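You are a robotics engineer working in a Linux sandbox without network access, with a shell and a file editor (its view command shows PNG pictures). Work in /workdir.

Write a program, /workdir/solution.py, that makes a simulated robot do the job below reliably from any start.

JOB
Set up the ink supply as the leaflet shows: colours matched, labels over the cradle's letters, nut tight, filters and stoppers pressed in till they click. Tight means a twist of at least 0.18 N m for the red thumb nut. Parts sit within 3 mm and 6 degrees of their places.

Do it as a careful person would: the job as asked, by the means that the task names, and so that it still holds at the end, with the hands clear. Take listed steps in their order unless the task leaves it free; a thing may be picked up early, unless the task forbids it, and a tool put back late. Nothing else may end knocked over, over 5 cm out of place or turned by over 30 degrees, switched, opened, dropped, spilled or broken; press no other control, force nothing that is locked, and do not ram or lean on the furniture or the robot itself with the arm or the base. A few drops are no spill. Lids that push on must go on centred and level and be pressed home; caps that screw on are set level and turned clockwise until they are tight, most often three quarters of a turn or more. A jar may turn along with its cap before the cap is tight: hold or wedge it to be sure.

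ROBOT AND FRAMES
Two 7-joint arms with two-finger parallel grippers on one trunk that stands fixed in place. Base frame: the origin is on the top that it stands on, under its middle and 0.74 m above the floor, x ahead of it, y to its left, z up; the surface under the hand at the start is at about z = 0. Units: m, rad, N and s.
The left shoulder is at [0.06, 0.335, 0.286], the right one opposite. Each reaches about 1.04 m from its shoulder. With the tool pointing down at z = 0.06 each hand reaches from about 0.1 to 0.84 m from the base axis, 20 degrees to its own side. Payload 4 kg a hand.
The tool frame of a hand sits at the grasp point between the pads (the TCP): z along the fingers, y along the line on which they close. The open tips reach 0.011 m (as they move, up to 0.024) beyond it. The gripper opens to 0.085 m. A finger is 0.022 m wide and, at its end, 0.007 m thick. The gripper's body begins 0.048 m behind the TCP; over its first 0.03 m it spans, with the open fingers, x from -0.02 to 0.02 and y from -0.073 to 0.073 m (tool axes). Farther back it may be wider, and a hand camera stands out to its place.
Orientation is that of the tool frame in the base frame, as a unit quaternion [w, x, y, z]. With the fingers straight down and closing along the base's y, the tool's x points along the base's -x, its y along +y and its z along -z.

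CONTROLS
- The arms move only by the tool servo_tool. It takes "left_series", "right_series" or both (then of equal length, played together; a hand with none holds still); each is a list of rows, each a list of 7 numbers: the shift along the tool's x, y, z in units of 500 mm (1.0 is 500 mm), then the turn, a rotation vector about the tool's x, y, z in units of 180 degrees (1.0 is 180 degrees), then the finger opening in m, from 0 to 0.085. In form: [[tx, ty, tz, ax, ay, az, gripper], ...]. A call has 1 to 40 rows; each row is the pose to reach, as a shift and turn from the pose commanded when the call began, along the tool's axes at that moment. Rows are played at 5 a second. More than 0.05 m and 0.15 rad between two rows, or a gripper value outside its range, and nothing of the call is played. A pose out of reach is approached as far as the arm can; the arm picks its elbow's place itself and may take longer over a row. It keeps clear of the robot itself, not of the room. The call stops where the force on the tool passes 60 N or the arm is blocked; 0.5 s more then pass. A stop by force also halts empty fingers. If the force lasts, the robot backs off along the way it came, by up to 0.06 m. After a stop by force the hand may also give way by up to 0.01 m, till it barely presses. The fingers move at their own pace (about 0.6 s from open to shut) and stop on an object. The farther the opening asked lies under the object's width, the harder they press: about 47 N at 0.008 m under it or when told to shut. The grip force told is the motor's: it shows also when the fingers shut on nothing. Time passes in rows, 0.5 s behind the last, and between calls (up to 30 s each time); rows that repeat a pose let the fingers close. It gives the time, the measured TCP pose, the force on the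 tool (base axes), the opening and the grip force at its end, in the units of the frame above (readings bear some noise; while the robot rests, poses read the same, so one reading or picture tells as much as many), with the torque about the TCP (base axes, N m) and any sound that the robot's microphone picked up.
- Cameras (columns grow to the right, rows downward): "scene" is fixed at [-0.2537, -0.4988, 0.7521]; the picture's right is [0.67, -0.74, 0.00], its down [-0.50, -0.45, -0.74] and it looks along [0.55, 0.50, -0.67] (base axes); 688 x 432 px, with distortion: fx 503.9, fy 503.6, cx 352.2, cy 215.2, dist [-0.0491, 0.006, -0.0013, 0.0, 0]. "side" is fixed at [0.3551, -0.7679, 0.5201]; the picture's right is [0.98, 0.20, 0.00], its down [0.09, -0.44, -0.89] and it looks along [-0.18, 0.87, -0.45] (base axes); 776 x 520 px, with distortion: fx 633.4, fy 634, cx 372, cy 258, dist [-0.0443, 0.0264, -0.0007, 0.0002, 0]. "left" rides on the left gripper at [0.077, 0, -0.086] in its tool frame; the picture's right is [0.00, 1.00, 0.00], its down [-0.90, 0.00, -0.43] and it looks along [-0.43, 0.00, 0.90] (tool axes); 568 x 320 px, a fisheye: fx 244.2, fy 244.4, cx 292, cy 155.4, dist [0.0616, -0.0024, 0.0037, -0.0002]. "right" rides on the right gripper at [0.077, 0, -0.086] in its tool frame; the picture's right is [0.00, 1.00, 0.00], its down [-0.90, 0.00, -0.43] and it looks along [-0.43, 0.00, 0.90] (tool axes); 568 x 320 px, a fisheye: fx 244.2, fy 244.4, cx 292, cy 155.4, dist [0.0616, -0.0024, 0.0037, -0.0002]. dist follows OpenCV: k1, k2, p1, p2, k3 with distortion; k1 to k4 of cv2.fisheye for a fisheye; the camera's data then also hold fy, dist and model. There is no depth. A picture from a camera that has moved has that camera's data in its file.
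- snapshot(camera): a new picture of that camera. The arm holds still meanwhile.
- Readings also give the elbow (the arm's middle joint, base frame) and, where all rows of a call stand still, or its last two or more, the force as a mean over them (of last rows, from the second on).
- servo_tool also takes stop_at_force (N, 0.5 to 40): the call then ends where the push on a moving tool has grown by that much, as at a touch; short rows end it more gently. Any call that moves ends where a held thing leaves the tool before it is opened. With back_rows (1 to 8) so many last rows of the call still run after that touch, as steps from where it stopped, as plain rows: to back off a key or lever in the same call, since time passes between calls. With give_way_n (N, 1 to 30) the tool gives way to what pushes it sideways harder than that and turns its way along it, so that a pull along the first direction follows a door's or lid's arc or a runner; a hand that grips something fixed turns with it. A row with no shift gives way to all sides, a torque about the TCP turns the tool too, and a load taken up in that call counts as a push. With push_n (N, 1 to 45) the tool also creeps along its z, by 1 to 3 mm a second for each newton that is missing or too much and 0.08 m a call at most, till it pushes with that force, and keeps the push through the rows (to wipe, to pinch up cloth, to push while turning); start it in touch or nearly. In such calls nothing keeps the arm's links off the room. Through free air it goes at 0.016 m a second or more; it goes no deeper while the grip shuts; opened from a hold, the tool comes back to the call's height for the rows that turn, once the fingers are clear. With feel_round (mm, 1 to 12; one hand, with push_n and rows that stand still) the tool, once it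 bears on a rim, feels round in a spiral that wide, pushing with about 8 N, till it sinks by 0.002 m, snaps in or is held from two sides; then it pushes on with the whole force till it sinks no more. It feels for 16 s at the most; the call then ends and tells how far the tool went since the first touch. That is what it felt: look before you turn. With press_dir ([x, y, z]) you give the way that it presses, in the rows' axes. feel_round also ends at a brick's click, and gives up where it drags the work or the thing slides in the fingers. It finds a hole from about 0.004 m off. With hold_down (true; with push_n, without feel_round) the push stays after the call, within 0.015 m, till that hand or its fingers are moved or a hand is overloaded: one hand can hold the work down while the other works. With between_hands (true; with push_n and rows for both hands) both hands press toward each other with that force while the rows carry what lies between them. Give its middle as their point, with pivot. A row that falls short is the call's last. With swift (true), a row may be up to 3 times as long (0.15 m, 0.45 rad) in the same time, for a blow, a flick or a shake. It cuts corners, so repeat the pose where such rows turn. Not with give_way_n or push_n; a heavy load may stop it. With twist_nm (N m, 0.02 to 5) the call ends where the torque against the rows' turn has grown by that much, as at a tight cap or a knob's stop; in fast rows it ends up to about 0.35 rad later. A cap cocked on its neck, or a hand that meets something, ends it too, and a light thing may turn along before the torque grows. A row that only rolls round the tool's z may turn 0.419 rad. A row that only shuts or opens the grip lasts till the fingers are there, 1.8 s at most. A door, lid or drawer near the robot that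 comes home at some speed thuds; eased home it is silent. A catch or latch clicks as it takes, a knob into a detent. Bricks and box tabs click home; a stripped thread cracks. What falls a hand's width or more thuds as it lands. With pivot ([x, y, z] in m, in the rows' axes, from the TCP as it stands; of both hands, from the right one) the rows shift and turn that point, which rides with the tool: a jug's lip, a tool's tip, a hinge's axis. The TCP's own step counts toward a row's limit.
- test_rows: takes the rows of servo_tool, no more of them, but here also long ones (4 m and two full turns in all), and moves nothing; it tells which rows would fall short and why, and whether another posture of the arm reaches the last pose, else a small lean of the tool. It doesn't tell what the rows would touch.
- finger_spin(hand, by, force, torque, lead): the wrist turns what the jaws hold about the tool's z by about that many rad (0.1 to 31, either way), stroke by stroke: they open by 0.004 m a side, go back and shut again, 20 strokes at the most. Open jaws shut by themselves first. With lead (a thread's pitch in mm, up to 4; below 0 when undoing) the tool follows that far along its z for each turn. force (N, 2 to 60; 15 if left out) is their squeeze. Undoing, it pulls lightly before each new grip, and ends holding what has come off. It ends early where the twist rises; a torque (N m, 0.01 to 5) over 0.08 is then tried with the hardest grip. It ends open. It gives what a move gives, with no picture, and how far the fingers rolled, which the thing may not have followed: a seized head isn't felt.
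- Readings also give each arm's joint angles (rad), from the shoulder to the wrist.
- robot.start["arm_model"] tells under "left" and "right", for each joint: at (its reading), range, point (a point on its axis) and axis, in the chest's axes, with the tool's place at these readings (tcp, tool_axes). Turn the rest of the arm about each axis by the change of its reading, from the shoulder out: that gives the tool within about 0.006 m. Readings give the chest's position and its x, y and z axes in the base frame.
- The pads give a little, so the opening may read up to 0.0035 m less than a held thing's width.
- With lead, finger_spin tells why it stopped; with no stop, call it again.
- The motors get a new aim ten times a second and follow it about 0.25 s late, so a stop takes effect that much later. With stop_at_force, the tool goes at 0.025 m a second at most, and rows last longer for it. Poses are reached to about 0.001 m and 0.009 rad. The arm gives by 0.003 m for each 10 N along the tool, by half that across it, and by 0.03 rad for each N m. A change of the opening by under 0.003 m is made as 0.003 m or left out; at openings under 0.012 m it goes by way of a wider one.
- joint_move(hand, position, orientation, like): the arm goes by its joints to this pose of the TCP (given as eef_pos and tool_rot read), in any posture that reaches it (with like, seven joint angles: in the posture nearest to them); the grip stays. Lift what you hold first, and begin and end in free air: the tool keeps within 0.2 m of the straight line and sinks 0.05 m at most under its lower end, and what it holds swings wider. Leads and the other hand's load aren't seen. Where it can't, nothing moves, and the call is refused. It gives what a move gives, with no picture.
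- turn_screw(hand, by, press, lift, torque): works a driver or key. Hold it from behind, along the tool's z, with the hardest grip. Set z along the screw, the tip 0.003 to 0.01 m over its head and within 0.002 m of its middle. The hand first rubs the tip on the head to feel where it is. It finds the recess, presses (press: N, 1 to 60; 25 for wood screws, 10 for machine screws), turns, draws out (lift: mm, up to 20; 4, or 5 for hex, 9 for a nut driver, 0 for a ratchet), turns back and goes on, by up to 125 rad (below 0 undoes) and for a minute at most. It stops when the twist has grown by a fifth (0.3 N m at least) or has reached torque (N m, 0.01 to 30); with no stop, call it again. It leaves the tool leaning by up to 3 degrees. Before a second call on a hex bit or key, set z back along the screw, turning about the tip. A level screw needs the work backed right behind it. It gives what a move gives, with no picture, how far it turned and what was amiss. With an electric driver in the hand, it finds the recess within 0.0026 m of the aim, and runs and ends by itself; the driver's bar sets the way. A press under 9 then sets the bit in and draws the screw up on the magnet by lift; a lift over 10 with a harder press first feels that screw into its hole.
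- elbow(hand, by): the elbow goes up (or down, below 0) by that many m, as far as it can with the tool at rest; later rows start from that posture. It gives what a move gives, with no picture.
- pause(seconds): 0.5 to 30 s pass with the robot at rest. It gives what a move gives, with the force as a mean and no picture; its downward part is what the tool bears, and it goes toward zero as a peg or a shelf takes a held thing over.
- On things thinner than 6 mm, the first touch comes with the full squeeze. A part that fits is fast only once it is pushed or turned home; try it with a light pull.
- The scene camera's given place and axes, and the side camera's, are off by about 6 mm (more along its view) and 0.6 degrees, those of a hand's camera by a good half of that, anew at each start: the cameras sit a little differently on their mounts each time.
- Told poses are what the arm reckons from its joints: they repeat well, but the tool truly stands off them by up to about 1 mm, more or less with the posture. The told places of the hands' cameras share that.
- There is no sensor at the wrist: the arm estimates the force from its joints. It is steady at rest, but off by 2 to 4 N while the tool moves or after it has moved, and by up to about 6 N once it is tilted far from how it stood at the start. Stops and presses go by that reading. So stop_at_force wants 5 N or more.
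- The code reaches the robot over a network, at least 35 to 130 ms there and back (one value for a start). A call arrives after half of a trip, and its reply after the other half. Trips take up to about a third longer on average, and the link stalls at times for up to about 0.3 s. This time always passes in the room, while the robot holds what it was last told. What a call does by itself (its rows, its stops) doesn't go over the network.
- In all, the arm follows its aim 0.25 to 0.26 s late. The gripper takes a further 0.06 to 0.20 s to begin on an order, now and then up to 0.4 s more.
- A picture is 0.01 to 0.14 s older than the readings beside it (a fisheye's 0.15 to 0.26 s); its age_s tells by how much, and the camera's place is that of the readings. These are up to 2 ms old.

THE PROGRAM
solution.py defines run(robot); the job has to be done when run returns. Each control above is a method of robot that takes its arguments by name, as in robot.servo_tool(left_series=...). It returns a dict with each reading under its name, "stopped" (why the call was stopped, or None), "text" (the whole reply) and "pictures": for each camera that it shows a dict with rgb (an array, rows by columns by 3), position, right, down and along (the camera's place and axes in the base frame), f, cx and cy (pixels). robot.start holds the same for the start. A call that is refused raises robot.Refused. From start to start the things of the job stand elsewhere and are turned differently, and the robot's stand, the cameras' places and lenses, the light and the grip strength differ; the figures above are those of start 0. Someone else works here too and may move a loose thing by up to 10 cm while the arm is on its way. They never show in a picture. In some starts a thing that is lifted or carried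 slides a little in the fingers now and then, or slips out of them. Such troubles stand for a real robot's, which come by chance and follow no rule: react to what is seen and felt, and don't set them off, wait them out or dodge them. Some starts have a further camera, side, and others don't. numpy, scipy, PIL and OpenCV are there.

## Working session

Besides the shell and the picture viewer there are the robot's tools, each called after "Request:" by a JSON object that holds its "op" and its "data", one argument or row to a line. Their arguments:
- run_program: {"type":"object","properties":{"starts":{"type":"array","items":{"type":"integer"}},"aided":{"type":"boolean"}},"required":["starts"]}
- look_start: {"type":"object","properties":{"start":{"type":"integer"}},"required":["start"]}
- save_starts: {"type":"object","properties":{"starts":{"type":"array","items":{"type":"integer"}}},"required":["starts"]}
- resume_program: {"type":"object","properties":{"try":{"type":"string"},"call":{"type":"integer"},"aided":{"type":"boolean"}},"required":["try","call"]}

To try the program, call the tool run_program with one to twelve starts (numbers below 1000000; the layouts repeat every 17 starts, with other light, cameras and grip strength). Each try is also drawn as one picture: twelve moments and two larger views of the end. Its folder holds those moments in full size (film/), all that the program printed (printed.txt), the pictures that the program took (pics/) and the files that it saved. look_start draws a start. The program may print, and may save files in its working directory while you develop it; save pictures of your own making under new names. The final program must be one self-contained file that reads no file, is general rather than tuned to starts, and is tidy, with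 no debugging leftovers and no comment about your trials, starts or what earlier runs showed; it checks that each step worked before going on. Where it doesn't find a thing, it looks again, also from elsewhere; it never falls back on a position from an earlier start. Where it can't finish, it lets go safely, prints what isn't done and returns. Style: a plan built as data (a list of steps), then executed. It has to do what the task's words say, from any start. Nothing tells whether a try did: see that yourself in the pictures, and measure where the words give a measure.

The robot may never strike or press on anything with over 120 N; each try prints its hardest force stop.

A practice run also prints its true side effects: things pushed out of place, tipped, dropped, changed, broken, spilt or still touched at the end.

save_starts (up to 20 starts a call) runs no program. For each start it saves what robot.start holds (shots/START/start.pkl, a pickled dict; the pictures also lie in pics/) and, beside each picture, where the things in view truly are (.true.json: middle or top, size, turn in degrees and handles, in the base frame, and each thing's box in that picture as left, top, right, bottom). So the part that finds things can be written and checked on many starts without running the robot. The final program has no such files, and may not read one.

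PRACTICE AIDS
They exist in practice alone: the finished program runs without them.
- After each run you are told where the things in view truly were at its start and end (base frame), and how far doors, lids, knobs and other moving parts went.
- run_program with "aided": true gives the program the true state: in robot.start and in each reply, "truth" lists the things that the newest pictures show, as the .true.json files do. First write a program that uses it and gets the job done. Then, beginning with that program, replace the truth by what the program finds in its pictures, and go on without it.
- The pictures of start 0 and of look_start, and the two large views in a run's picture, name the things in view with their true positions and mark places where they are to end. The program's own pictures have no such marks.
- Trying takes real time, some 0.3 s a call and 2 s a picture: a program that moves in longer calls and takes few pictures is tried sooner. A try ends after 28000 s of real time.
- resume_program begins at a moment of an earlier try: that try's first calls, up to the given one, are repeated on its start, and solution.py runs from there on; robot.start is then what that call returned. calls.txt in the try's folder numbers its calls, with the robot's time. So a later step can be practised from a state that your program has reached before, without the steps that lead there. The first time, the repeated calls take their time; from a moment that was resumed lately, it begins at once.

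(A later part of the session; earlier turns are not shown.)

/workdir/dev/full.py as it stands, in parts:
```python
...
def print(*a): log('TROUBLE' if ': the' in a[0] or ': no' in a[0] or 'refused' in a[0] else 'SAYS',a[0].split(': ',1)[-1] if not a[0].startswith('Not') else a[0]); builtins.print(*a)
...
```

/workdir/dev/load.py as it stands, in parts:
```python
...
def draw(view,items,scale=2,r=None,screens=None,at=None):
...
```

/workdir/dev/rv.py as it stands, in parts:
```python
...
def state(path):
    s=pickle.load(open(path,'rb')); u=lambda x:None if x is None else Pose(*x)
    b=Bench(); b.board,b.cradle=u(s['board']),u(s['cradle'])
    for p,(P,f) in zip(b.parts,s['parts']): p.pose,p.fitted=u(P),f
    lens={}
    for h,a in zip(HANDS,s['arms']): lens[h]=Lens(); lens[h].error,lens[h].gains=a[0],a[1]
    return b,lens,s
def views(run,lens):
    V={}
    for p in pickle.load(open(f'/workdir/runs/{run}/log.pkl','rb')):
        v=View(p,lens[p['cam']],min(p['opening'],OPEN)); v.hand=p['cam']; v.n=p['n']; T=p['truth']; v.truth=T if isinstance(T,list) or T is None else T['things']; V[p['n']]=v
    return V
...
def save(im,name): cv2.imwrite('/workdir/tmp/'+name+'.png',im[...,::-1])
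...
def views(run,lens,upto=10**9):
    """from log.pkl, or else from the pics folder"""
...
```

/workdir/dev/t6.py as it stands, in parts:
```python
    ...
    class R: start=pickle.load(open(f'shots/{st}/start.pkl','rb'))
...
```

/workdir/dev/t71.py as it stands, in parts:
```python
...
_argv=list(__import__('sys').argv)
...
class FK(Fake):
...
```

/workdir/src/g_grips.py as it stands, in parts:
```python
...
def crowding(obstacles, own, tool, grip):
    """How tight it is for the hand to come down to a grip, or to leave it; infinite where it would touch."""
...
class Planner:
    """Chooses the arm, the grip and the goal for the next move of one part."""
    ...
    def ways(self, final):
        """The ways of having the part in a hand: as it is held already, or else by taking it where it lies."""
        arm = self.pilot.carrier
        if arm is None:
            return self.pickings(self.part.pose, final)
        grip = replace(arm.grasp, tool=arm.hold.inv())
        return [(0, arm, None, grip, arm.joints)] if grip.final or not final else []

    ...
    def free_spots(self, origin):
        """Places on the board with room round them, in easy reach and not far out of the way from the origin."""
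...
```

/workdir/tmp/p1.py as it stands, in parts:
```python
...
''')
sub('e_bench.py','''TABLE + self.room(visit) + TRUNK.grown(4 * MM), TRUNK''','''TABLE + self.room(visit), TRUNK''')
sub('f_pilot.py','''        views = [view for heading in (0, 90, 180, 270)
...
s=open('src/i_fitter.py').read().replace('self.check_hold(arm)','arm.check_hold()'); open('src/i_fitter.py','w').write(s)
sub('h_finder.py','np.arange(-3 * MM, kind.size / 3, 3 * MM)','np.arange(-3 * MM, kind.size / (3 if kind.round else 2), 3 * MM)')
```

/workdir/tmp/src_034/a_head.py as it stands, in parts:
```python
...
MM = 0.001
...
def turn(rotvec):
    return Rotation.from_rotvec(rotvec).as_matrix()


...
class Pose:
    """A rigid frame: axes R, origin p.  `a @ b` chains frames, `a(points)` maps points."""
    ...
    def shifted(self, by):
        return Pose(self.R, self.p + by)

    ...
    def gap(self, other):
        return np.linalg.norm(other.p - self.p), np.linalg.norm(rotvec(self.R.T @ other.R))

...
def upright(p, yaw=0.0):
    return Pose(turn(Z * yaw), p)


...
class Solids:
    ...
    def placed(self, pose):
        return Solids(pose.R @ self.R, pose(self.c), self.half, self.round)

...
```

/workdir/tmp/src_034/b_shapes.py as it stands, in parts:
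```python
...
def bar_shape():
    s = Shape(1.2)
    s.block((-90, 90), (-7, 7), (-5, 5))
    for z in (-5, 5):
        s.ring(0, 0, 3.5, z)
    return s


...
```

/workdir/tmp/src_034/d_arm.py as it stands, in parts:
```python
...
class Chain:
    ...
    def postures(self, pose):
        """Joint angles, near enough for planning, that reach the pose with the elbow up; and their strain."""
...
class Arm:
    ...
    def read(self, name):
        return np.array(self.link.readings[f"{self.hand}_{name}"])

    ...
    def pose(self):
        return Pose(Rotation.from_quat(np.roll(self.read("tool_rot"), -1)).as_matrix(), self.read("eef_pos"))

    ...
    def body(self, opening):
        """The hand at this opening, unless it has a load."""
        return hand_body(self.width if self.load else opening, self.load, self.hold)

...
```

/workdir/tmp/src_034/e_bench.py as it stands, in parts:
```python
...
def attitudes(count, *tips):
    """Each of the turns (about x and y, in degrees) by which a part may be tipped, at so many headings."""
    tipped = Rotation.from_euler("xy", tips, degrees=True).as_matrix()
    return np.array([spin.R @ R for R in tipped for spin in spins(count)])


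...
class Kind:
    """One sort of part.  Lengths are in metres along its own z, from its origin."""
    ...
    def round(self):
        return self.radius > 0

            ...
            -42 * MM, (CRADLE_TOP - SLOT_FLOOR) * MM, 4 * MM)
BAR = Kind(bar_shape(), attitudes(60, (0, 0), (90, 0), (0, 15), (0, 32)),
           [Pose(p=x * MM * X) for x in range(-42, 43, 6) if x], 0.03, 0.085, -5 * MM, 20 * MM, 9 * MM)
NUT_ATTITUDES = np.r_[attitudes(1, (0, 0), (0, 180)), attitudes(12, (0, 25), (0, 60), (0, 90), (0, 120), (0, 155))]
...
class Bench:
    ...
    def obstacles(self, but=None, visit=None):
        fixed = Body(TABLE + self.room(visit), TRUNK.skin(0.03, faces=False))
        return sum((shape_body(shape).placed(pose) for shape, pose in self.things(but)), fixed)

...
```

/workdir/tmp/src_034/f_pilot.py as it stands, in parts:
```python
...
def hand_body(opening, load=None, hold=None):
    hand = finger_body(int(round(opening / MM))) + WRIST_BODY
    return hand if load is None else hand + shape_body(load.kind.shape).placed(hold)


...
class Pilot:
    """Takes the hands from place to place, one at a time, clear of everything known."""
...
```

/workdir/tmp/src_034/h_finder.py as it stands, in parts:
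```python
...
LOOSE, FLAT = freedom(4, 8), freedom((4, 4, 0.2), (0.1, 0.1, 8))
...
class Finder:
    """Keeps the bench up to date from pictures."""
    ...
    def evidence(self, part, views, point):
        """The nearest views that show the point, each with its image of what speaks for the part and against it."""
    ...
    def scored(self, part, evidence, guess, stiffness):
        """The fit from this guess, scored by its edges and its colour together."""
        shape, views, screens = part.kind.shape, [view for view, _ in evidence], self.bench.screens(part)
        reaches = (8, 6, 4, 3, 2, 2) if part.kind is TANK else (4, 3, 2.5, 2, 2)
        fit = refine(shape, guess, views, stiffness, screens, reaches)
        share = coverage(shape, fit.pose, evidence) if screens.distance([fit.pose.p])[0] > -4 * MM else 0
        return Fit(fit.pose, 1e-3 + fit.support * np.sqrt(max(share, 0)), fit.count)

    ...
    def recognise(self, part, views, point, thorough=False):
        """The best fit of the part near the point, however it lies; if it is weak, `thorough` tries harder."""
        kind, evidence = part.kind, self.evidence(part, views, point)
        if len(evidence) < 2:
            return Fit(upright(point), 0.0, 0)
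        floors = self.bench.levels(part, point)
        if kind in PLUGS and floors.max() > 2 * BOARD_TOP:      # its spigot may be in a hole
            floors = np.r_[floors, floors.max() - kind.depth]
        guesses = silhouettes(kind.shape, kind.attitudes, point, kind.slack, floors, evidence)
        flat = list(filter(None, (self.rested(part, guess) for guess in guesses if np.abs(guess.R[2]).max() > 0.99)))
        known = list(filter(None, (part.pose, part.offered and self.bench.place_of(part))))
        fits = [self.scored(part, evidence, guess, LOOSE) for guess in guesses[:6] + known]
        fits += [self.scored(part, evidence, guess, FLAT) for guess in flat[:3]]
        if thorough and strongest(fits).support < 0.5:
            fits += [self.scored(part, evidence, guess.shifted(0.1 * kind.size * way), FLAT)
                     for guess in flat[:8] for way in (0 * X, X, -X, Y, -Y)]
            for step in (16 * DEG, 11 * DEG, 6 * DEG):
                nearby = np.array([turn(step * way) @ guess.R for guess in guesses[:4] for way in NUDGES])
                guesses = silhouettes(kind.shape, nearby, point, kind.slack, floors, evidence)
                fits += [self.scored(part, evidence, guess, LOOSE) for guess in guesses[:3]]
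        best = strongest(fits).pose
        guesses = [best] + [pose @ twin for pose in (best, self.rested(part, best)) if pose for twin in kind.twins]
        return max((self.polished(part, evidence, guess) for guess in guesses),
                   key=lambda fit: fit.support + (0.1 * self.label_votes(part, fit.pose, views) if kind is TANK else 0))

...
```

```bash
cd /workdir; cat dev/rv.py; echo ------; cat dev/t73.py; echo ------; cat dev/t81.py; echo -----; cat dev/lg2.sh; echo ----; cat dev/load.py; echo; ls runs/036_start220 | head -50
```

```text
exec(open('/workdir/dev/load.py').read())
def state(path):
    s=pickle.load(open(path,'rb')); u=lambda x:None if x is None else Pose(*x)
    b=Bench(); b.board,b.cradle=u(s['board']),u(s['cradle'])
    for p,(P,f) in zip(b.parts,s['parts']): p.pose,p.fitted=u(P),f
    lens={}
    for h,a in zip(HANDS,s['arms']): lens[h]=Lens(); lens[h].error,lens[h].gains=a[0],a[1]
    return b,lens,s
def views(run,lens):
    V={}
    for p in pickle.load(open(f'/workdir/runs/{run}/log.pkl','rb')):
        v=View(p,lens[p['cam']],min(p['opening'],OPEN)); v.hand=p['cam']; v.n=p['n']; T=p['truth']; v.truth=T if isinstance(T,list) or T is None else T['things']; V[p['n']]=v
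    return V
def true(v,name): return [t for t in v.truth if name in t['name']]
def save(im,name): cv2.imwrite('/workdir/tmp/'+name+'.png',im[...,::-1])
import json,re,os
_views=views
def views(run,lens,upto=10**9):
    """from log.pkl, or else from the pics folder"""
    if os.path.exists(f'/workdir/runs/{run}/log.pkl'): return _views(run,lens)
    files=[f for f in sorted(glob.glob(f'/workdir/runs/{run}/pics/*.json'),key=lambda f:int(os.path.basename(f).split('_')[0])) if not os.path.basename(f).startswith('000') and 'true' not in f]
    V={}; w={'l':85.,'r':85.}; k=0
    for l in open(f'/workdir/runs/{run}/log.txt'):
        m=re.match(r'\[(\d+) \d+\] +(servo|joint|finge) ([lr]).* w ([0-9.]+)',l)
        if m: w[m[3]]=float(m[4])
        m=re.match(r'\[(\d+) \d+\] +snap (\w+)',l)
        if m and int(m[1])<=upto and k<len(files):
            assert m[2] in files[k],(l,files[k]); p=json.load(open(files[k])); p['rgb']=cv2.imread(files[k][:-4]+'png')[...,::-1]; k+=1
            v=View(p,lens[m[2]],min(w[m[2][0]]/1000,OPEN)); v.hand=m[2]; v.n=int(m[1]); v.truth=None; V[v.n]=v
    return V
def truth0(layout):
    out=[]
    for l in open('/workdir/truth_all.txt').read().split('-- ')[1:][layout].split('\n')[1:]:
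        w=l.split()
        if w and 'box' not in l: out.append(dict(name=' '.join(w[:-5]),centre=np.array(w[-5:-2],float),yaw=float(w[-2]),tilt=float(w[-1])))
    return out
------
import sys; A=list(sys.argv); sys.argv=['x','0']
exec(open('/workdir/dev/t71.py').read().split("if _argv[1]")[0])
exec(open('/workdir/dev/rv.py').read().split('\n',1)[1])
b,lens,s=state('runs/'+A[1]); R=FK(0,globals()); pil=Pilot(R,b); pil.crew=[pil.arms[k] for k in s['crew']]
p=b.parts[int(A[2])]; print(p.name,p.pose.p,p.pose.R[:,2],len(pil.crew))
if len(A)>3: p.pose=Pose(swing(p.pose.R[:,2],np.array(eval(A[4]),float))@p.pose.R,np.array(eval(A[3]))/1000)
print(do(pil,b,p))
------
import sys; A=list(sys.argv); sys.argv=['x','0']
exec(open('/workdir/dev/t71.py').read().split("if _argv[1]")[0])
exec(open('/workdir/dev/rv.py').read().split('\n',1)[1])
b,lens,s=state('runs/'+A[1]); R=FK(0,globals()); pil=Pilot(R,b); pil.crew=[pil.arms[k] for k in s['crew']]
p=b.parts[int(A[2])]
if len(A)>3: p.pose=Pose(swing(p.pose.R[:,2],np.array(eval(A[4]),float))@p.pose.R,np.array(eval(A[3]))/1000)
obstacles,own=b.obstacles(p,p.pose.p),shape_body(p.kind.shape).placed(p.pose); out=[]
for start,grip in grips_for(p.kind,p.pose,False):
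    tool=start@grip.tool
    g=[obstacles.gap(hand_body(grip.width).placed(tool))]
    if g[0]<-.006: continue
    g+=[obstacles.gap(hand_body(grip.opening).placed(tool.shifted(l*Z))) for l in (0,.015,.035,.06)]
    out.append((min(g),g,tool.R[:,2],tool.R[:,0],[len(a.chain.postures(tool)[0]) for a in pil.arms],tool,grip))
out.sort(key=lambda o:-o[0])
for o in out[:12]: print(np.array(o[1])*1000,o[2],o[3],o[4],[pil.ease(a,o[5],hand_body(o[6].width),a.joints)[0] for a in pil.arms])
print('reachable')
for o in [o for o in out if sum(o[4])][:12]: print(np.array(o[1])*1000,o[2],o[3],o[4],[pil.ease(a,o[5],hand_body(o[6].width),a.joints)[0] for a in pil.arms])
-----
#!/bin/bash
# lg2.sh RUN from to [width]
grep -v -E "^\[[0-9 ]+\]  +(snap|joint_? [lr]  p .*\] *$)|DUMPED" /workdir/runs/$1/log.txt | awk -F'[][ ]' -v a=$2 -v b=$3 '$2>=a && $2<=b' | sed -E "s/\{'stopped': 'stopped in row ([0-9]+) \((left|right) hand\): /{row \1 /; s/'stop_at_force'/saf/; s/; the [^}]*\}/}/; s/'press_dir': \[[^]]*\]//; s/ +/ /g" | grep -v -E "${5:-servo [lr] p .* F \[[^]]*\] w [0-9.]+ *$}" | cut -c1-${4:-200}
----
import sys,pickle,glob,time; sys.path.insert(0,'/workdir')
for _f in sorted(glob.glob('/workdir/'+__import__('os').environ.get('SRC','src')+'/*.py')): exec(compile(open(_f).read(),_f,'exec'))
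from dev.mont import mont
np.set_printoptions(precision=3,suppress=True,linewidth=170)
def draw(view,items,scale=2,r=None,screens=None,at=None):
    im=cv2.resize(view.smooth.clip(0,255).astype(np.uint8),None,fx=scale,fy=scale,interpolation=cv2.INTER_CUBIC)
    for shape,pose in items:
        pts,n,o,s=find_edges(view,shape,pose,screens,2)
        for q,oo,ss in zip(view.project(pts),o,s):
            cv2.circle(im,tuple(np.round((q+.5)*scale-.5).astype(int)),1 if scale>2 else 0,(0,255,0) if ss>0.1 and abs(oo)<0.8 else (255,0,0),-1)
    if r:
        c=(view.project(items[0][1].p if at is None else at)+.5)*scale
        im=cv2.getRectSubPix(im,(int(2*r*scale),int(2*r*scale)),(float(np.clip(c[0],0,im.shape[1]-1)),float(np.clip(c[1],0,im.shape[0]-1))))
    return im[::-1,::-1].copy()

calls.txt
film
film.png
log.pkl
log.txt
pics
printed.txt
s_p0.pkl
s_p1.pkl
s_p2.pkl
s_p3.pkl
s_r189.pkl
s_r198.pkl
s_r207.pkl
s_r224.pkl
s_r233.pkl
s_r242.pkl
s_r254.pkl
s_r267.pkl
s_r278.pkl
s_r291.pkl
s_r304.pkl
s_r317.pkl
s_r330.pkl
s_survey.pkl
solution.py
```

```bash
cd /workdir; bash dev/lg2.sh 036_start220 170 260 200 | cut -c1-220 | head -150
```

```text
[171 425] servo r {saf: 7} p [ 259.1 -389.2 89.2] F [1. 1. 1.] w 48.1 {row 20 FORCE; the'} 
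[171 425] lower: short -1.1
[173 428] FITTED magenta tank
[183 453] fit_cradle 0.66 [-0.35 0.39 0.45]
[183 453] label 2.0
[183 453] confirm black tank 0.55 n 578 moved [-0.01 0.62 0.49] [-0.14 0.23 -0.02] ERR [-0.8 -0.2 0.5] tilt 0/0
[183 453] label 2.0
[183 453] confirm cyan tank 0.66 n 582 moved [0.19 0.43 0.45] [ 0.06 0.12 -0.57] ERR [-1.6 0.8 0.5] tilt 0/0
[183 453] label 2.0
[183 453] confirm yellow tank 0.69 n 614 moved [0.35 0.9 0.42] [0.19 0.02 0.08] ERR [-1.2 0.3 0.4] tilt 0/0
[183 453] label 2.0
[183 453] confirm magenta tank 0.66 n 614 moved [-0.33 0.71 0.39] [ 0.19 0.19 -0.33] ERR [-1.4 0.8 0.4] tilt 0/0
[183 453] inspect: missed []
[187 458] located clamp bar [ 474.56 -559.59 22.07] z[ 0.98 -0. -0.18] yaw 90.0 ERR [-0.4 0.4 -0.9] tilt 0/100
[187 458] TROUBLE no way of moving the clamp bar is clear
[193 482] located clamp bar [ 474.51 -559.72 21.88] z[ 0.98 0. -0.19] yaw 90.0 ERR [-0.5 0.3 -1.1] tilt 0/101
[193 482] nudge 0s clamp bar right [ 474.51 -455.7 40.95] z[ 0. 0. -1.] yaw -90.0 [ -0. -50. 0.]
[195 505] servo r {saf: 7} p [ 474.7 -455.9 40.9] F [ 2. 1. -2.] w 0.0 
[196 511] servo r {saf: 7} p [ 474.5 -505.5 40.8] F [-1. 2. -1.] w 0.0 
[196 511] TROUBLE no way of moving the clamp bar is clear
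[202 521] located clamp bar [ 473.41 -608.32 22.31] z[ 0.94 0.05 -0.33] yaw 89.8 ERR [-1.6 -0.3 0.3] tilt 9/109
[202 521] nudge 0s clamp bar right [ 494.79 -616.32 35.15] z[ 0. 0. -1.] yaw -90.0 [-50. 0. 0.]
[204 541] servo r {saf: 7} p [ 493.9 -615.6 34.8] F [ 2. -0. -2.] w 0.0 
[205 547] servo r {saf: 7} p [ 444.5 -616.3 35.1] F [ 1. 0. -0.] w 0.0 
[205 547] TROUBLE no way of moving the clamp bar is clear
[219 569] located clamp bar [ 430.17 -607.6 16.7 ] z[ 1. -0.08 0. ] yaw 85.2 ERR [-0.8 0.4 0.7] tilt 90/90
[219 569] nudge 0s clamp bar right [ 430.17 -711.7 36.76] z[ 0. 0. -1.] yaw -45.0 [ 0. 50. 0.]
[221 589] servo r {saf: 7} p [ 430.4 -712.1 36.8] F [ 0. 1. -2.] w 0.0 
[222 595] servo r {saf: 7} p [ 430.3 -662.1 36.9] F [ 2. 1. -2.] w 0.0 
[222 595] TROUBLE no way of moving the clamp bar is clear
[228 605] located clamp bar [ 432.99 -560.04 16.62] z[ 1. -0.1 0. ] yaw 84.5 ERR [-1. -0. 0.6] tilt 90/90
[228 605] nudge 0s clamp bar right [ 432.99 -664.11 36.63] z[ 0. 0. -1.] yaw -45.0 [ 0. 50. 0.]
[230 624] servo r {saf: 7} p [ 433. -663.9 36.3] F [ 1. -1. -2.] w 0.0 
[231 629] servo r {saf: 7} p [ 433.2 -614.1 36.3] F [ 1. -1. -2.] w 0.0 
[231 629] TROUBLE no way of moving the clamp bar is clear
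[237 639] located clamp bar [ 436.32 -511.53 16.74] z[ 0.99 -0.1 0. ] yaw 84.1 ERR [-1.7 0.5 0.7] tilt 90/90
[237 639] nudge 0s clamp bar right [ 436.32 -615.58 36.77] z[ 0. 0. -1.] yaw -45.0 [ 0. 50. 0.]
[239 657] servo r {saf: 7} p [ 436.5 -615.3 37. ] F [ 1. -0. -0.] w 0.0 
[240 662] servo r {saf: 7} p [ 436.3 -565.2 37.2] F [ 2. -2. -0.] w 0.0 
[240 662] TROUBLE no way of moving the clamp bar is clear
[246 672] located clamp bar [ 439.82 -462.88 16.47] z[ 0.99 -0.11 -0. ] yaw 83.9 ERR [-1.2 0.1 0.5] tilt 90/90
[246 672] nudge 0s clamp bar right [ 480.7 -479.81 36.53] z[ 0. 0. -1.] yaw -135.0 [-46.19 19.13 0. ]
[251 700] servo r {saf: 7} p [ 480.8 -480.1 36.8] F [ 2. 1. -2.] w 0.0 
[252 705] servo r {saf: 7} p [ 435.7 -461.2 36.7] F [ 2. -1. -0.] w 0.0 
[252 705] TROUBLE no way of moving the clamp bar is clear
```

```bash
cd /workdir; cat > dev/t83.py <<'E'
exec(open('/workdir/dev/rv.py').read())
b,lens,s=state('runs/036_start220/s_p3.pkl'); V=views('036_start220',lens)
ns=[n for n in V if 183<n<=193]; print(ns)
bar=b.parts[4]; print(bar.pose.p,bar.pose.R)
F=Finder(None,b)
vs=[V[n] for n in ns[:2]]
print([t for t in vs[0].truth if 'bar' in t['name']])
fit=F.recognise(bar,vs,bar.middle,True); print(fit.pose.p,fit.pose.R[:,2],fit.support)
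ev=F.evidence(bar,vs,bar.middle)
T=[t for t in vs[0].truth if 'bar' in t['name']][0]
tp=upright(fit.pose.p*[1,1,0]+Z*.023,fit.pose.yaw)
f2=F.scored(bar,ev,tp,FLAT); print(f2.pose.p,f2.support)
f3=F.scored(bar,ev,tp,LOOSE); print(f3.pose.p,f3.pose.R[:,2],f3.support)
ims=[]
for v in vs:
    ims+=[draw(v,[],2),draw(v,[(BAR.shape,fit.pose)],2),draw(v,[(BAR.shape,f2.pose)],2)]
save(np.vstack([np.hstack(ims[i::3]) for i in range(3)]),'a')
E
OMP_NUM_THREADS=1 python3 dev/t83.py
```

```text
[185, 187, 191, 193]
[ 0.474 -0.56   0.024] [[ 0.001 -0.     1.   ]
 [ 1.    -0.001 -0.001]
 [ 0.001  1.     0.   ]]
[{'name': 'clamp bar', 'centre': [0.475, -0.56, 0.023], 'size': [0.18, 0.014, 0.01], 'yaw': -90.0, 'tilt': 0, 'foot_top_z': [0.018, 0.028]}]
[ 0.475 -0.56   0.022] [ 0.984 -0.    -0.177] 0.44435780746146375
[ 0.474 -0.56   0.023] 0.6330386626952924
[ 0.474 -0.56   0.024] [-0.019 -0.001  1.   ] 0.650787644671729
```

View /workdir/tmp/a.png

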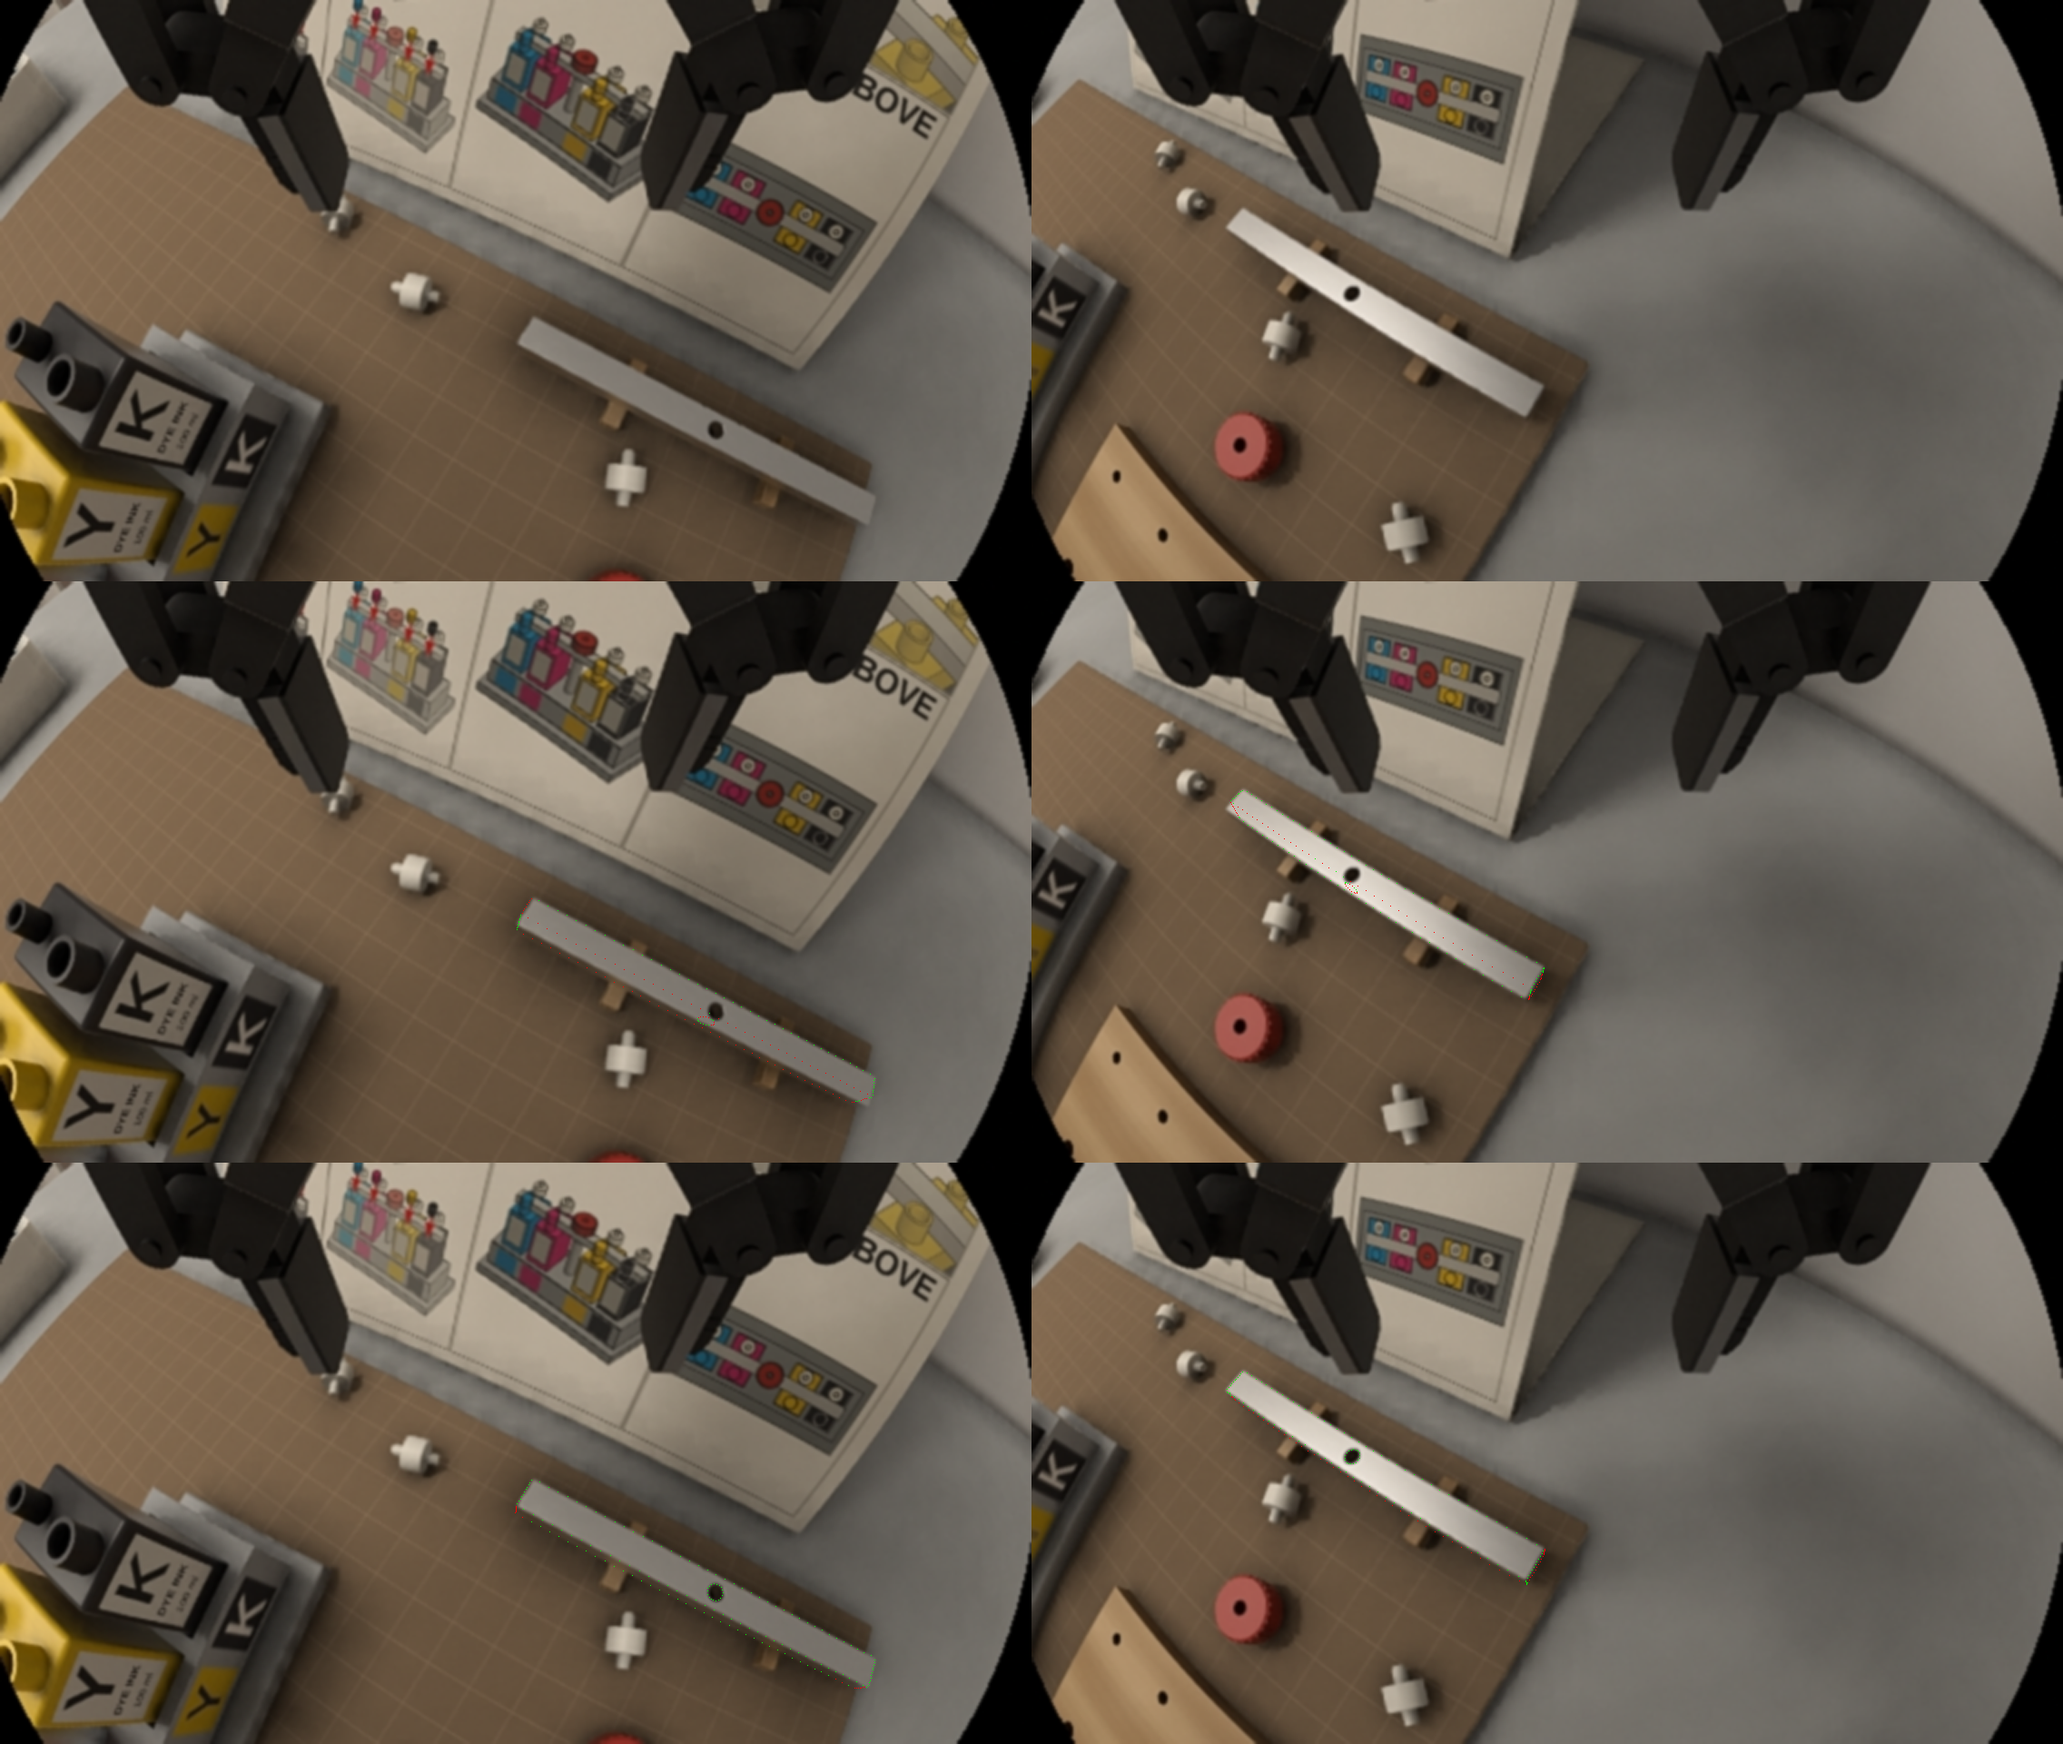

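```bash
cd /workdir; cp -r src tmp/src_036; PYTHONPATH=. python3 - <<'E'
from dev.sub import sub
sub('e_bench.py','''BAR = Kind(bar_shape(), attitudes(60, (0, 0), (90, 0), (0, 15), (0, 32)),
           [Pose(p=x * MM * X) for x in range(-42, 43, 6) if x], 0.03, 0.085, -5 * MM, 20 * MM, 9 * MM)''',
'''BAR_TWINS = [Pose(turn(np.pi / 2 * X))] + [Pose(p=x * MM * X) for x in range(-42, 43, 6) if x]
BAR = Kind(bar_shape(), attitudes(60, (0, 0), (90, 0), (0, 15), (0, 32)), BAR_TWINS, 0.03, 0.085,
           -5 * MM, 20 * MM, 9 * MM)''')
sub('h_finder.py','''        fits += [self.scored(part, evidence, guess, FLAT) for guess in flat[:3]]
''','''        best_of_each_side = {np.abs(guess.R[2]).argmax(): guess for guess in flat[::-1]}.values()
        fits += [self.scored(part, evidence, guess, FLAT) for guess in dict.fromkeys([*flat[:3], *best_of_each_side])]
''')
E
OMP_NUM_THREADS=1 python3 dev/t83.py; cat dev/t71.py | head -120
```

```text
[185, 187, 191, 193]
[ 0.474 -0.56   0.024] [[ 0.001 -0.     1.   ]
 [ 1.    -0.001 -0.001]
 [ 0.001  1.     0.   ]]
[{'name': 'clamp bar', 'centre': [0.475, -0.56, 0.023], 'size': [0.18, 0.014, 0.01], 'yaw': -90.0, 'tilt': 0, 'foot_top_z': [0.018, 0.028]}]
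[ 0.474 -0.56   0.024] [ 0.142  0.001 -0.99 ] 0.6474259242957345
[ 0.474 -0.56   0.023] 0.6334427843145403
[ 0.474 -0.56   0.024] [-0.019 -0.001  1.   ] 0.650989021645569
# planner + router on the kinematic stand-in: python3 dev/t71.py SEED layouts   |  python3 dev/t71.py state RUN/STATE partindex
_argv=list(__import__('sys').argv)
exec(open('/workdir/dev/t6.py').read().split("if __name__")[0])
from dev.fake import Fake
Arm.look=lambda s:type('V',(),{'fingers':Solids()})()
class FK(Fake):
    def servo_tool(s,**k):
        return Fake.servo_tool(s,**k)
def do(pil,b,p):
    s=p.name[:3]+{TANK:'T',STOPPER:'S'}.get(p.kind,'')+':'; F=Finder(pil,b)
    for k in range(9):
        try:
            stage='watch'; F.close_views(p)
            stage='plan'; T=Planner(pil,b,p).plan(); arm=T.arm; tool=T.start@T.grip.tool
            s+='%s%.0f/%.0f'%(T.arm.hand[0],T.cost,angle(T.grip.tool.R[:,2],-Z)/DEG)
            stage='go'; pil.travel(arm,tool.shifted(HOVER*Z),T.grip.opening,tool); arm.glide(tool,stride=.01); arm.grip(T.grip.width)
            old=p.pose; arm.load,arm.hold,arm.grasp,p.pose=p,T.grip.tool.inv(),T.grip,None; arm.shift(HOVER*Z,stride=.01)
            stage='carry'; tool=T.goal@T.grip.tool
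            gap=max(POST_TOP*MM+BOARD_TOP-(T.goal.p[2]+p.kind.foot+p.kind.depth),0)+.012
            pil.travel(arm,tool.shifted(Z*(p.kind.depth+gap if T.final else HOVER)),None,tool); arm.glide(tool,stride=.01)
            Fitter.let_go(arm); p.pose=T.goal
        except Trouble as e:
            s+='[%s %s]'%(stage,str(e)[:18])
            if pil.carrier: pil.carrier.load=None; p.pose=old
            a=pil.active; a.glide(raised(a.pose,a.body(a.opening)),stride=.01)
            continue
        if T.final: break
        s+='>'; p.pose=Pose(T.goal.R,(*T.goal.p[:2],.009+p.kind.height(T.goal.R)))
    p.pose=b.place_of(p); p.fitted=True
    return s
if _argv[1]=='state':
    exec(open('/workdir/dev/rv.py').read().split('\n',1)[1])
    b,lens,s=state('runs/'+_argv[2]); R=FK(0,globals()); pil=Pilot(R,b); pil.crew=[pil.arms[k] for k in s['crew']]
    print([do(pil,b,p) for p in b.parts if not p.fitted])
else:
  seed=int(_argv[1])
  for st in map(int,_argv[2:]):
    b=world(st,seed); R=FK(st,globals()); pil=Pilot(R,b); t=time.time()
    if st in(1,7,16): pil.crew=pil.arms[1:]
    print(st,' '.join(do(pil,b,p) for p in b.parts),'%.0fs sim %.0f'%(time.time()-t,R.t),flush=True)
```

```bash
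cd /workdir; OMP_NUM_THREADS=1 python3 dev/t81.py 036_start220/s_r242.pkl 4; OMP_NUM_THREADS=1 python3 dev/t73.py 036_start220/s_r242.pkl 4 2>&1 | tail -5
```

```text
[ 5.739  5.951 20.951 33.788 37.766] [ 0.  0. -1.] [0.102 0.995 0.   ] [0, 59] [inf, np.float64(0.17622252247738285)]
[ 5.739  5.951 20.951 33.788 37.766] [ 0.  0. -1.] [-0.102 -0.995 -0.   ] [0, 59] [inf, np.float64(0.5694381045146527)]
[ 5.729  5.942 20.942 40.942 55.988] [ 0.  0. -1.] [0.102 0.995 0.   ] [0, 57] [inf, np.float64(0.17636461404771733)]
[ 5.729  5.942 20.942 40.942 55.988] [ 0.  0. -1.] [-0.102 -0.995 -0.   ] [0, 57] [inf, np.float64(0.5626756017405063)]
[ 5.72   5.932 20.932 37.738 59.377] [ 0.  0. -1.] [0.102 0.995 0.   ] [0, 53] [inf, np.float64(0.1765350046760754)]
[ 5.72   5.932 20.932 37.738 59.377] [ 0.  0. -1.] [-0.102 -0.995 -0.   ] [0, 53] [inf, np.float64(0.5561871298548559)]
[ 3.028  3.234  7.666 15.541 28.383] [-0.025 -0.246 -0.969] [ 0.099  0.964 -0.247] [0, 65] [inf, np.float64(0.21778052638058853)]
[ 3.028  3.234  7.666 15.541 28.383] [-0.025 -0.246 -0.969] [-0.099 -0.964  0.247] [0, 65] [inf, np.float64(0.6891030336358722)]
[ 3.018  3.224 18.224 32.553 42.909] [-0.025 -0.246 -0.969] [ 0.099  0.964 -0.247] [0, 64] [inf, np.float64(0.21123906544872129)]
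[ 3.018  3.224 18.224 32.553 42.909] [-0.025 -0.246 -0.969] [-0.099 -0.964  0.247] [0, 64] [inf, np.float64(0.6825598824060567)]
[ 3.018  3.224 18.224 36.278 47.751] [ 0.025  0.247 -0.969] [0.099 0.964 0.248] [0, 48] [inf, np.float64(0.17745265060880316)]
[ 3.018  3.224 18.224 36.278 47.751] [ 0.025  0.247 -0.969] [-0.099 -0.964 -0.248] [0, 48] [inf, np.float64(0.5009901620562442)]
reachable
[ 5.739  5.951 20.951 33.788 37.766] [ 0.  0. -1.] [0.102 0.995 0.   ] [0, 59] [inf, np.float64(0.17622252247738285)]
[ 5.739  5.951 20.951 33.788 37.766] [ 0.  0. -1.] [-0.102 -0.995 -0.   ] [0, 59] [inf, np.float64(0.5694381045146527)]
[ 5.729  5.942 20.942 40.942 55.988] [ 0.  0. -1.] [0.102 0.995 0.   ] [0, 57] [inf, np.float64(0.17636461404771733)]
[ 5.729  5.942 20.942 40.942 55.988] [ 0.  0. -1.] [-0.102 -0.995 -0.   ] [0, 57] [inf, np.float64(0.5626756017405063)]
[ 5.72   5.932 20.932 37.738 59.377] [ 0.  0. -1.] [0.102 0.995 0.   ] [0, 53] [inf, np.float64(0.1765350046760754)]
[ 5.72   5.932 20.932 37.738 59.377] [ 0.  0. -1.] [-0.102 -0.995 -0.   ] [0, 53] [inf, np.float64(0.5561871298548559)]
[ 3.028  3.234  7.666 15.541 28.383] [-0.025 -0.246 -0.969] [ 0.099  0.964 -0.247] [0, 65] [inf, np.float64(0.21778052638058853)]
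[ 3.028  3.234  7.666 15.541 28.383] [-0.025 -0.246 -0.969] [-0.099 -0.964  0.247] [0, 65] [inf, np.float64(0.6891030336358722)]
[ 3.018  3.224 18.224 32.553 42.909] [-0.025 -0.246 -0.969] [ 0.099  0.964 -0.247] [0, 64] [inf, np.float64(0.21123906544872129)]
[ 3.018  3.224 18.224 32.553 42.909] [-0.025 -0.246 -0.969] [-0.099 -0.964  0.247] [0, 64] [inf, np.float64(0.6825598824060567)]
[ 3.018  3.224 18.224 36.278 47.751] [ 0.025  0.247 -0.969] [0.099 0.964 0.248] [0, 48] [inf, np.float64(0.17745265060880316)]
[ 3.018  3.224 18.224 36.278 47.751] [ 0.025  0.247 -0.969] [-0.099 -0.964 -0.248] [0, 48] [inf, np.float64(0.5009901620562442)]
clamp bar [ 0.436 -0.469  0.017] [ 0.995 -0.102  0.   ] 2
cla:[plan no way of moving t][plan no way of moving t][plan no way of moving t][plan no way of moving t][plan no way of moving t][plan no way of moving t][plan no way of moving t][plan no way of moving t][plan no way of moving t]
```

```bash
cd /workdir; cat > dev/t84.py <<'E'
import sys; A=list(sys.argv); sys.argv=['x','0']
exec(open('/workdir/dev/t71.py').read().split("if _argv[1]")[0])
exec(open('/workdir/dev/rv.py').read().split('\n',1)[1])
b,lens,s=state('runs/'+A[1]); R=FK(0,globals()); pil=Pilot(R,b); pil.crew=[pil.arms[k] for k in s['crew']]
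p=b.parts[int(A[2])]
P=Planner(pil,b,p); ways=P.ways(False); print(len(ways),[(round(w[0],2),w[1].hand) for w in ways[:5]])
print(P.free_spots(p.pose.p), b.board.p)
for rests in P.rests():
    print([(round(c,1),r.p,r.R[:,2]) for c,r in rests][::6])
    cost,arm,start,grip,q=ways[0]
    for c,goal in rests:
        tool=goal@grip.tool
        if tool.R[2,2]<-0.3: print(round(c,1),goal.p,goal.R[:,2],goal.R[:,0],tool.R[:,2],len(arm.chain.postures(tool)[1]),crowding(P.obstacles,P.body.placed(goal),tool,grip),[round(P.obstacles.gap(hand_body(w).placed(tool))*1000,1) for w in (grip.width,grip.opening)],[round(P.body.placed(goal).gap(hand_body(grip.opening).placed(tool.shifted(l*Z)))*1000,1) for l in (0,.015,.035,.06)])
    break
E
OMP_NUM_THREADS=1 python3 dev/t84.py 036_start220/s_r242.pkl 4
```

```text
18 [(np.float64(0.98), 'right'), (np.float64(1.36), 'right'), (np.float64(1.38), 'right'), (np.float64(1.38), 'right'), (np.float64(1.76), 'right')]
[array([ 0.346, -0.17 ,  0.009]), array([ 0.266, -0.189,  0.009]), array([ 0.306, -0.11 ,  0.009]), array([ 0.386, -0.11 ,  0.009])] [ 0.365 -0.35   0.   ]
[(np.float64(3.3), array([ 0.346, -0.17 ,  0.014]), array([0., 0., 1.])), (np.float64(3.6), array([ 0.346, -0.17 ,  0.014]), array([0., 0., 1.])), (np.float64(4.6), array([ 0.346, -0.17 ,  0.017]), array([0., 0., 1.])), (np.float64(5.7), array([ 0.346, -0.17 ,  0.02 ]), array([0., 0., 1.])), (12, array([ 0.346, -0.17 ,  0.017]), array([ 0.   , -0.565,  0.825])), (12, array([ 0.346, -0.17 ,  0.017]), array([-0.565,  0.   ,  0.825])), (13.2, array([ 0.346, -0.17 ,  0.02 ]), array([0.   , 0.565, 0.825])), (14.4, array([ 0.346, -0.17 ,  0.023]), array([ 0.565, -0.   ,  0.825]))]
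12 [ 0.346 -0.17   0.017] [ 0.    -0.565  0.825] [1. 0. 0.] [ 0.    -0.825 -0.565] 56 inf [np.float64(-5.5), np.float64(-5.5)] [np.float64(6.0), np.float64(-0.3), np.float64(12.5), np.float64(36.5)]
12 [ 0.346 -0.17   0.017] [ 0.565 -0.     0.825] [0. 1. 0.] [ 0.825 -0.    -0.565] 0 inf [np.float64(-4.0), np.float64(-4.3)] [np.float64(6.0), np.float64(-0.3), np.float64(12.5), np.float64(36.5)]
12 [ 0.346 -0.17   0.017] [0.    0.565 0.825] [-1.  0.  0.] [ 0.     0.825 -0.565] 52 inf [np.float64(-21.8), np.float64(-21.8)] [np.float64(6.0), np.float64(-0.3), np.float64(12.5), np.float64(36.5)]
12 [ 0.346 -0.17   0.017] [-0.565  0.     0.825] [-0. -1.  0.] [-0.825  0.    -0.565] 41 inf [np.float64(-32.0), np.float64(-32.0)] [np.float64(6.0), np.float64(-0.3), np.float64(12.5), np.float64(36.5)]
13.2 [ 0.346 -0.17   0.02 ] [ 0.    -0.565  0.825] [1. 0. 0.] [ 0.    -0.825 -0.565] 56 inf [np.float64(-5.5), np.float64(-5.5)] [np.float64(6.0), np.float64(-0.3), np.float64(12.5), np.float64(36.5)]
13.2 [ 0.346 -0.17   0.02 ] [ 0.565 -0.     0.825] [0. 1. 0.] [ 0.825 -0.    -0.565] 0 inf [np.float64(-1.0), np.float64(-4.2)] [np.float64(6.0), np.float64(-0.3), np.float64(12.5), np.float64(36.5)]
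13.2 [ 0.346 -0.17   0.02 ] [0.    0.565 0.825] [-1.  0.  0.] [ 0.     0.825 -0.565] 52 inf [np.float64(-19.6), np.float64(-19.6)] [np.float64(6.0), np.float64(-0.3), np.float64(12.5), np.float64(36.5)]
13.2 [ 0.346 -0.17   0.02 ] [-0.565  0.     0.825] [-0. -1.  0.] [-0.825  0.    -0.565] 41 inf [np.float64(-30.3), np.float64(-30.3)] [np.float64(6.0), np.float64(-0.3), np.float64(12.5), np.float64(36.5)]
14.4 [ 0.346 -0.17   0.023] [ 0.    -0.565  0.825] [1. 0. 0.] [ 0.    -0.825 -0.565] 52 inf [np.float64(-5.5), np.float64(-5.5)] [np.float64(6.0), np.float64(-0.3), np.float64(12.5), np.float64(36.5)]
14.4 [ 0.346 -0.17   0.023] [ 0.565 -0.     0.825] [0. 1. 0.] [ 0.825 -0.    -0.565] 0 inf [np.float64(2.0), np.float64(-2.8)] [np.float64(6.0), np.float64(-0.3), np.float64(12.5), np.float64(36.5)]
14.4 [ 0.346 -0.17   0.023] [0.    0.565 0.825] [-1.  0.  0.] [ 0.     0.825 -0.565] 52 inf [np.float64(-17.5), np.float64(-17.5)] [np.float64(6.0), np.float64(-0.3), np.float64(12.5), np.float64(36.5)]
14.4 [ 0.346 -0.17   0.023] [-0.565  0.     0.825] [-0. -1.  0.] [-0.825  0.    -0.565] 41 inf [np.float64(-28.5), np.float64(-28.5)] [np.float64(6.0), np.float64(-0.3), np.float64(12.5), np.float64(36.5)]
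```

```bash
cd /workdir; bash dev/lg2.sh 036_start220 253 345 200 | cut -c1-220 | head -60
```

```text
[262 719] located clamp bar [ 418.4 -457.81 16.44] z[ 0.99 -0.13 0. ] yaw 82.7 ERR [-1.6 0.2 0.4] tilt 90/90
[262 719] nudge 0s clamp bar right [ 418.4 -561.72 45.01] z[ 0. 0. -1.] yaw -90.0 [ 0. 50. 0.]
[264 736] servo r {saf: 7} p [ 418.1 -561.4 44.7] F [ 1. -1. -2.] w 0.0 
[265 741] servo r {saf: 7} p [ 417.7 -511.3 44.8] F [ 1. -1. -0.] w 0.0 
[265 741] TROUBLE no way of moving the clamp bar is clear
[271 752] located clamp bar [ 421.66 -410.32 16.46] z[ 0.98 -0.17 0. ] yaw 79.9 ERR [-1.3 -0.3 0.5] tilt 90/90
[271 752] nudge 0s clamp bar right [ 382.26 -505.45 36.48] z[ 0. 0. -1.] yaw -45.0 [19.13 46.19 0. ]
[276 776] servo r {saf: 7} p [ 383.1 -506. 48.2] F [ 0. -2. 1.] w 0.0 {row 13 FORCE; the'} 
[276 776] TROUBLE the fingers met something on their way to the clamp bar
[284 790] located clamp bar [ 421.69 -410.22 16.07] z[ 0.98 -0.17 -0. ] yaw 80.0 ERR [-1.3 -0.2 0.1] tilt 90/90
[284 790] nudge 0s clamp bar right [ 382.29 -505.34 36.15] z[ 0. 0. -1.] yaw -45.0 [19.13 46.19 0. ]
[289 810] servo r {saf: 7} p [ 381.9 -505.3 48. ] F [ 1. -1. 0.] w 0.0 {row 12 FORCE; the'} 
[289 810] TROUBLE the fingers met something on their way to the clamp bar
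[297 822] located clamp bar [ 421.75 -410.16 16.33] z[ 0.98 -0.17 -0. ] yaw 80.0 ERR [-1.2 -0.2 0.3] tilt 90/90
[297 822] nudge 0s clamp bar right [ 382.35 -505.28 36.39] z[ 0. 0. -1.] yaw -45.0 [19.13 46.19 0. ]
[302 844] servo r {saf: 7} p [ 383.3 -505.2 48.1] F [-2. 0. -0.] w 0.0 {row 13 FORCE; the'} 
[302 844] TROUBLE the fingers met something on their way to the clamp bar
[310 857] located clamp bar [ 421.81 -410.23 16.16] z[ 0.98 -0.17 -0. ] yaw 80.0 ERR [-1.2 -0.2 0.2] tilt 90/90
[310 857] nudge 0s clamp bar right [ 382.41 -505.34 36.24] z[ 0. 0. -1.] yaw -45.0 [19.13 46.19 0. ]
[315 877] servo r {saf: 7} p [ 383.4 -505.4 48.5] F [ 0. -1. -0.] w 0.0 {row 12 FORCE; the'} 
[315 877] TROUBLE the fingers met something on their way to the clamp bar
[323 889] located clamp bar [ 421.66 -410.28 16.2 ] z[ 0.98 -0.17 -0. ] yaw 80.0 ERR [-1.3 -0.3 0.2] tilt 90/90
[323 889] nudge 0s clamp bar right [ 382.26 -505.39 36.25] z[ 0. 0. -1.] yaw -45.0 [19.13 46.19 0. ]
[328 909] servo r {saf: 7} p [ 382.5 -505.6 48.2] F [2. 1. 1.] w 0.0 {row 12 FORCE; the'} 
[328 909] TROUBLE the fingers met something on their way to the clamp bar
[331 917] SAYS Not done: lay the clamp bar over the post.
[331 917] SAYS Not done: tighten the thumb nut.
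[331 917] SAYS Not done: press the air filters into the narrow ports.
[331 917] SAYS Not done: press each stopper into the wide port of its colour.
[331 917] SAYS Not in place: clamp bar, thumb nut, filter of the black tank, filter of the cyan tank, filter of the yellow tank, filter of the magenta tank, black stopper, cyan stopper, yellow stopper
[331 917] real time 1406
```

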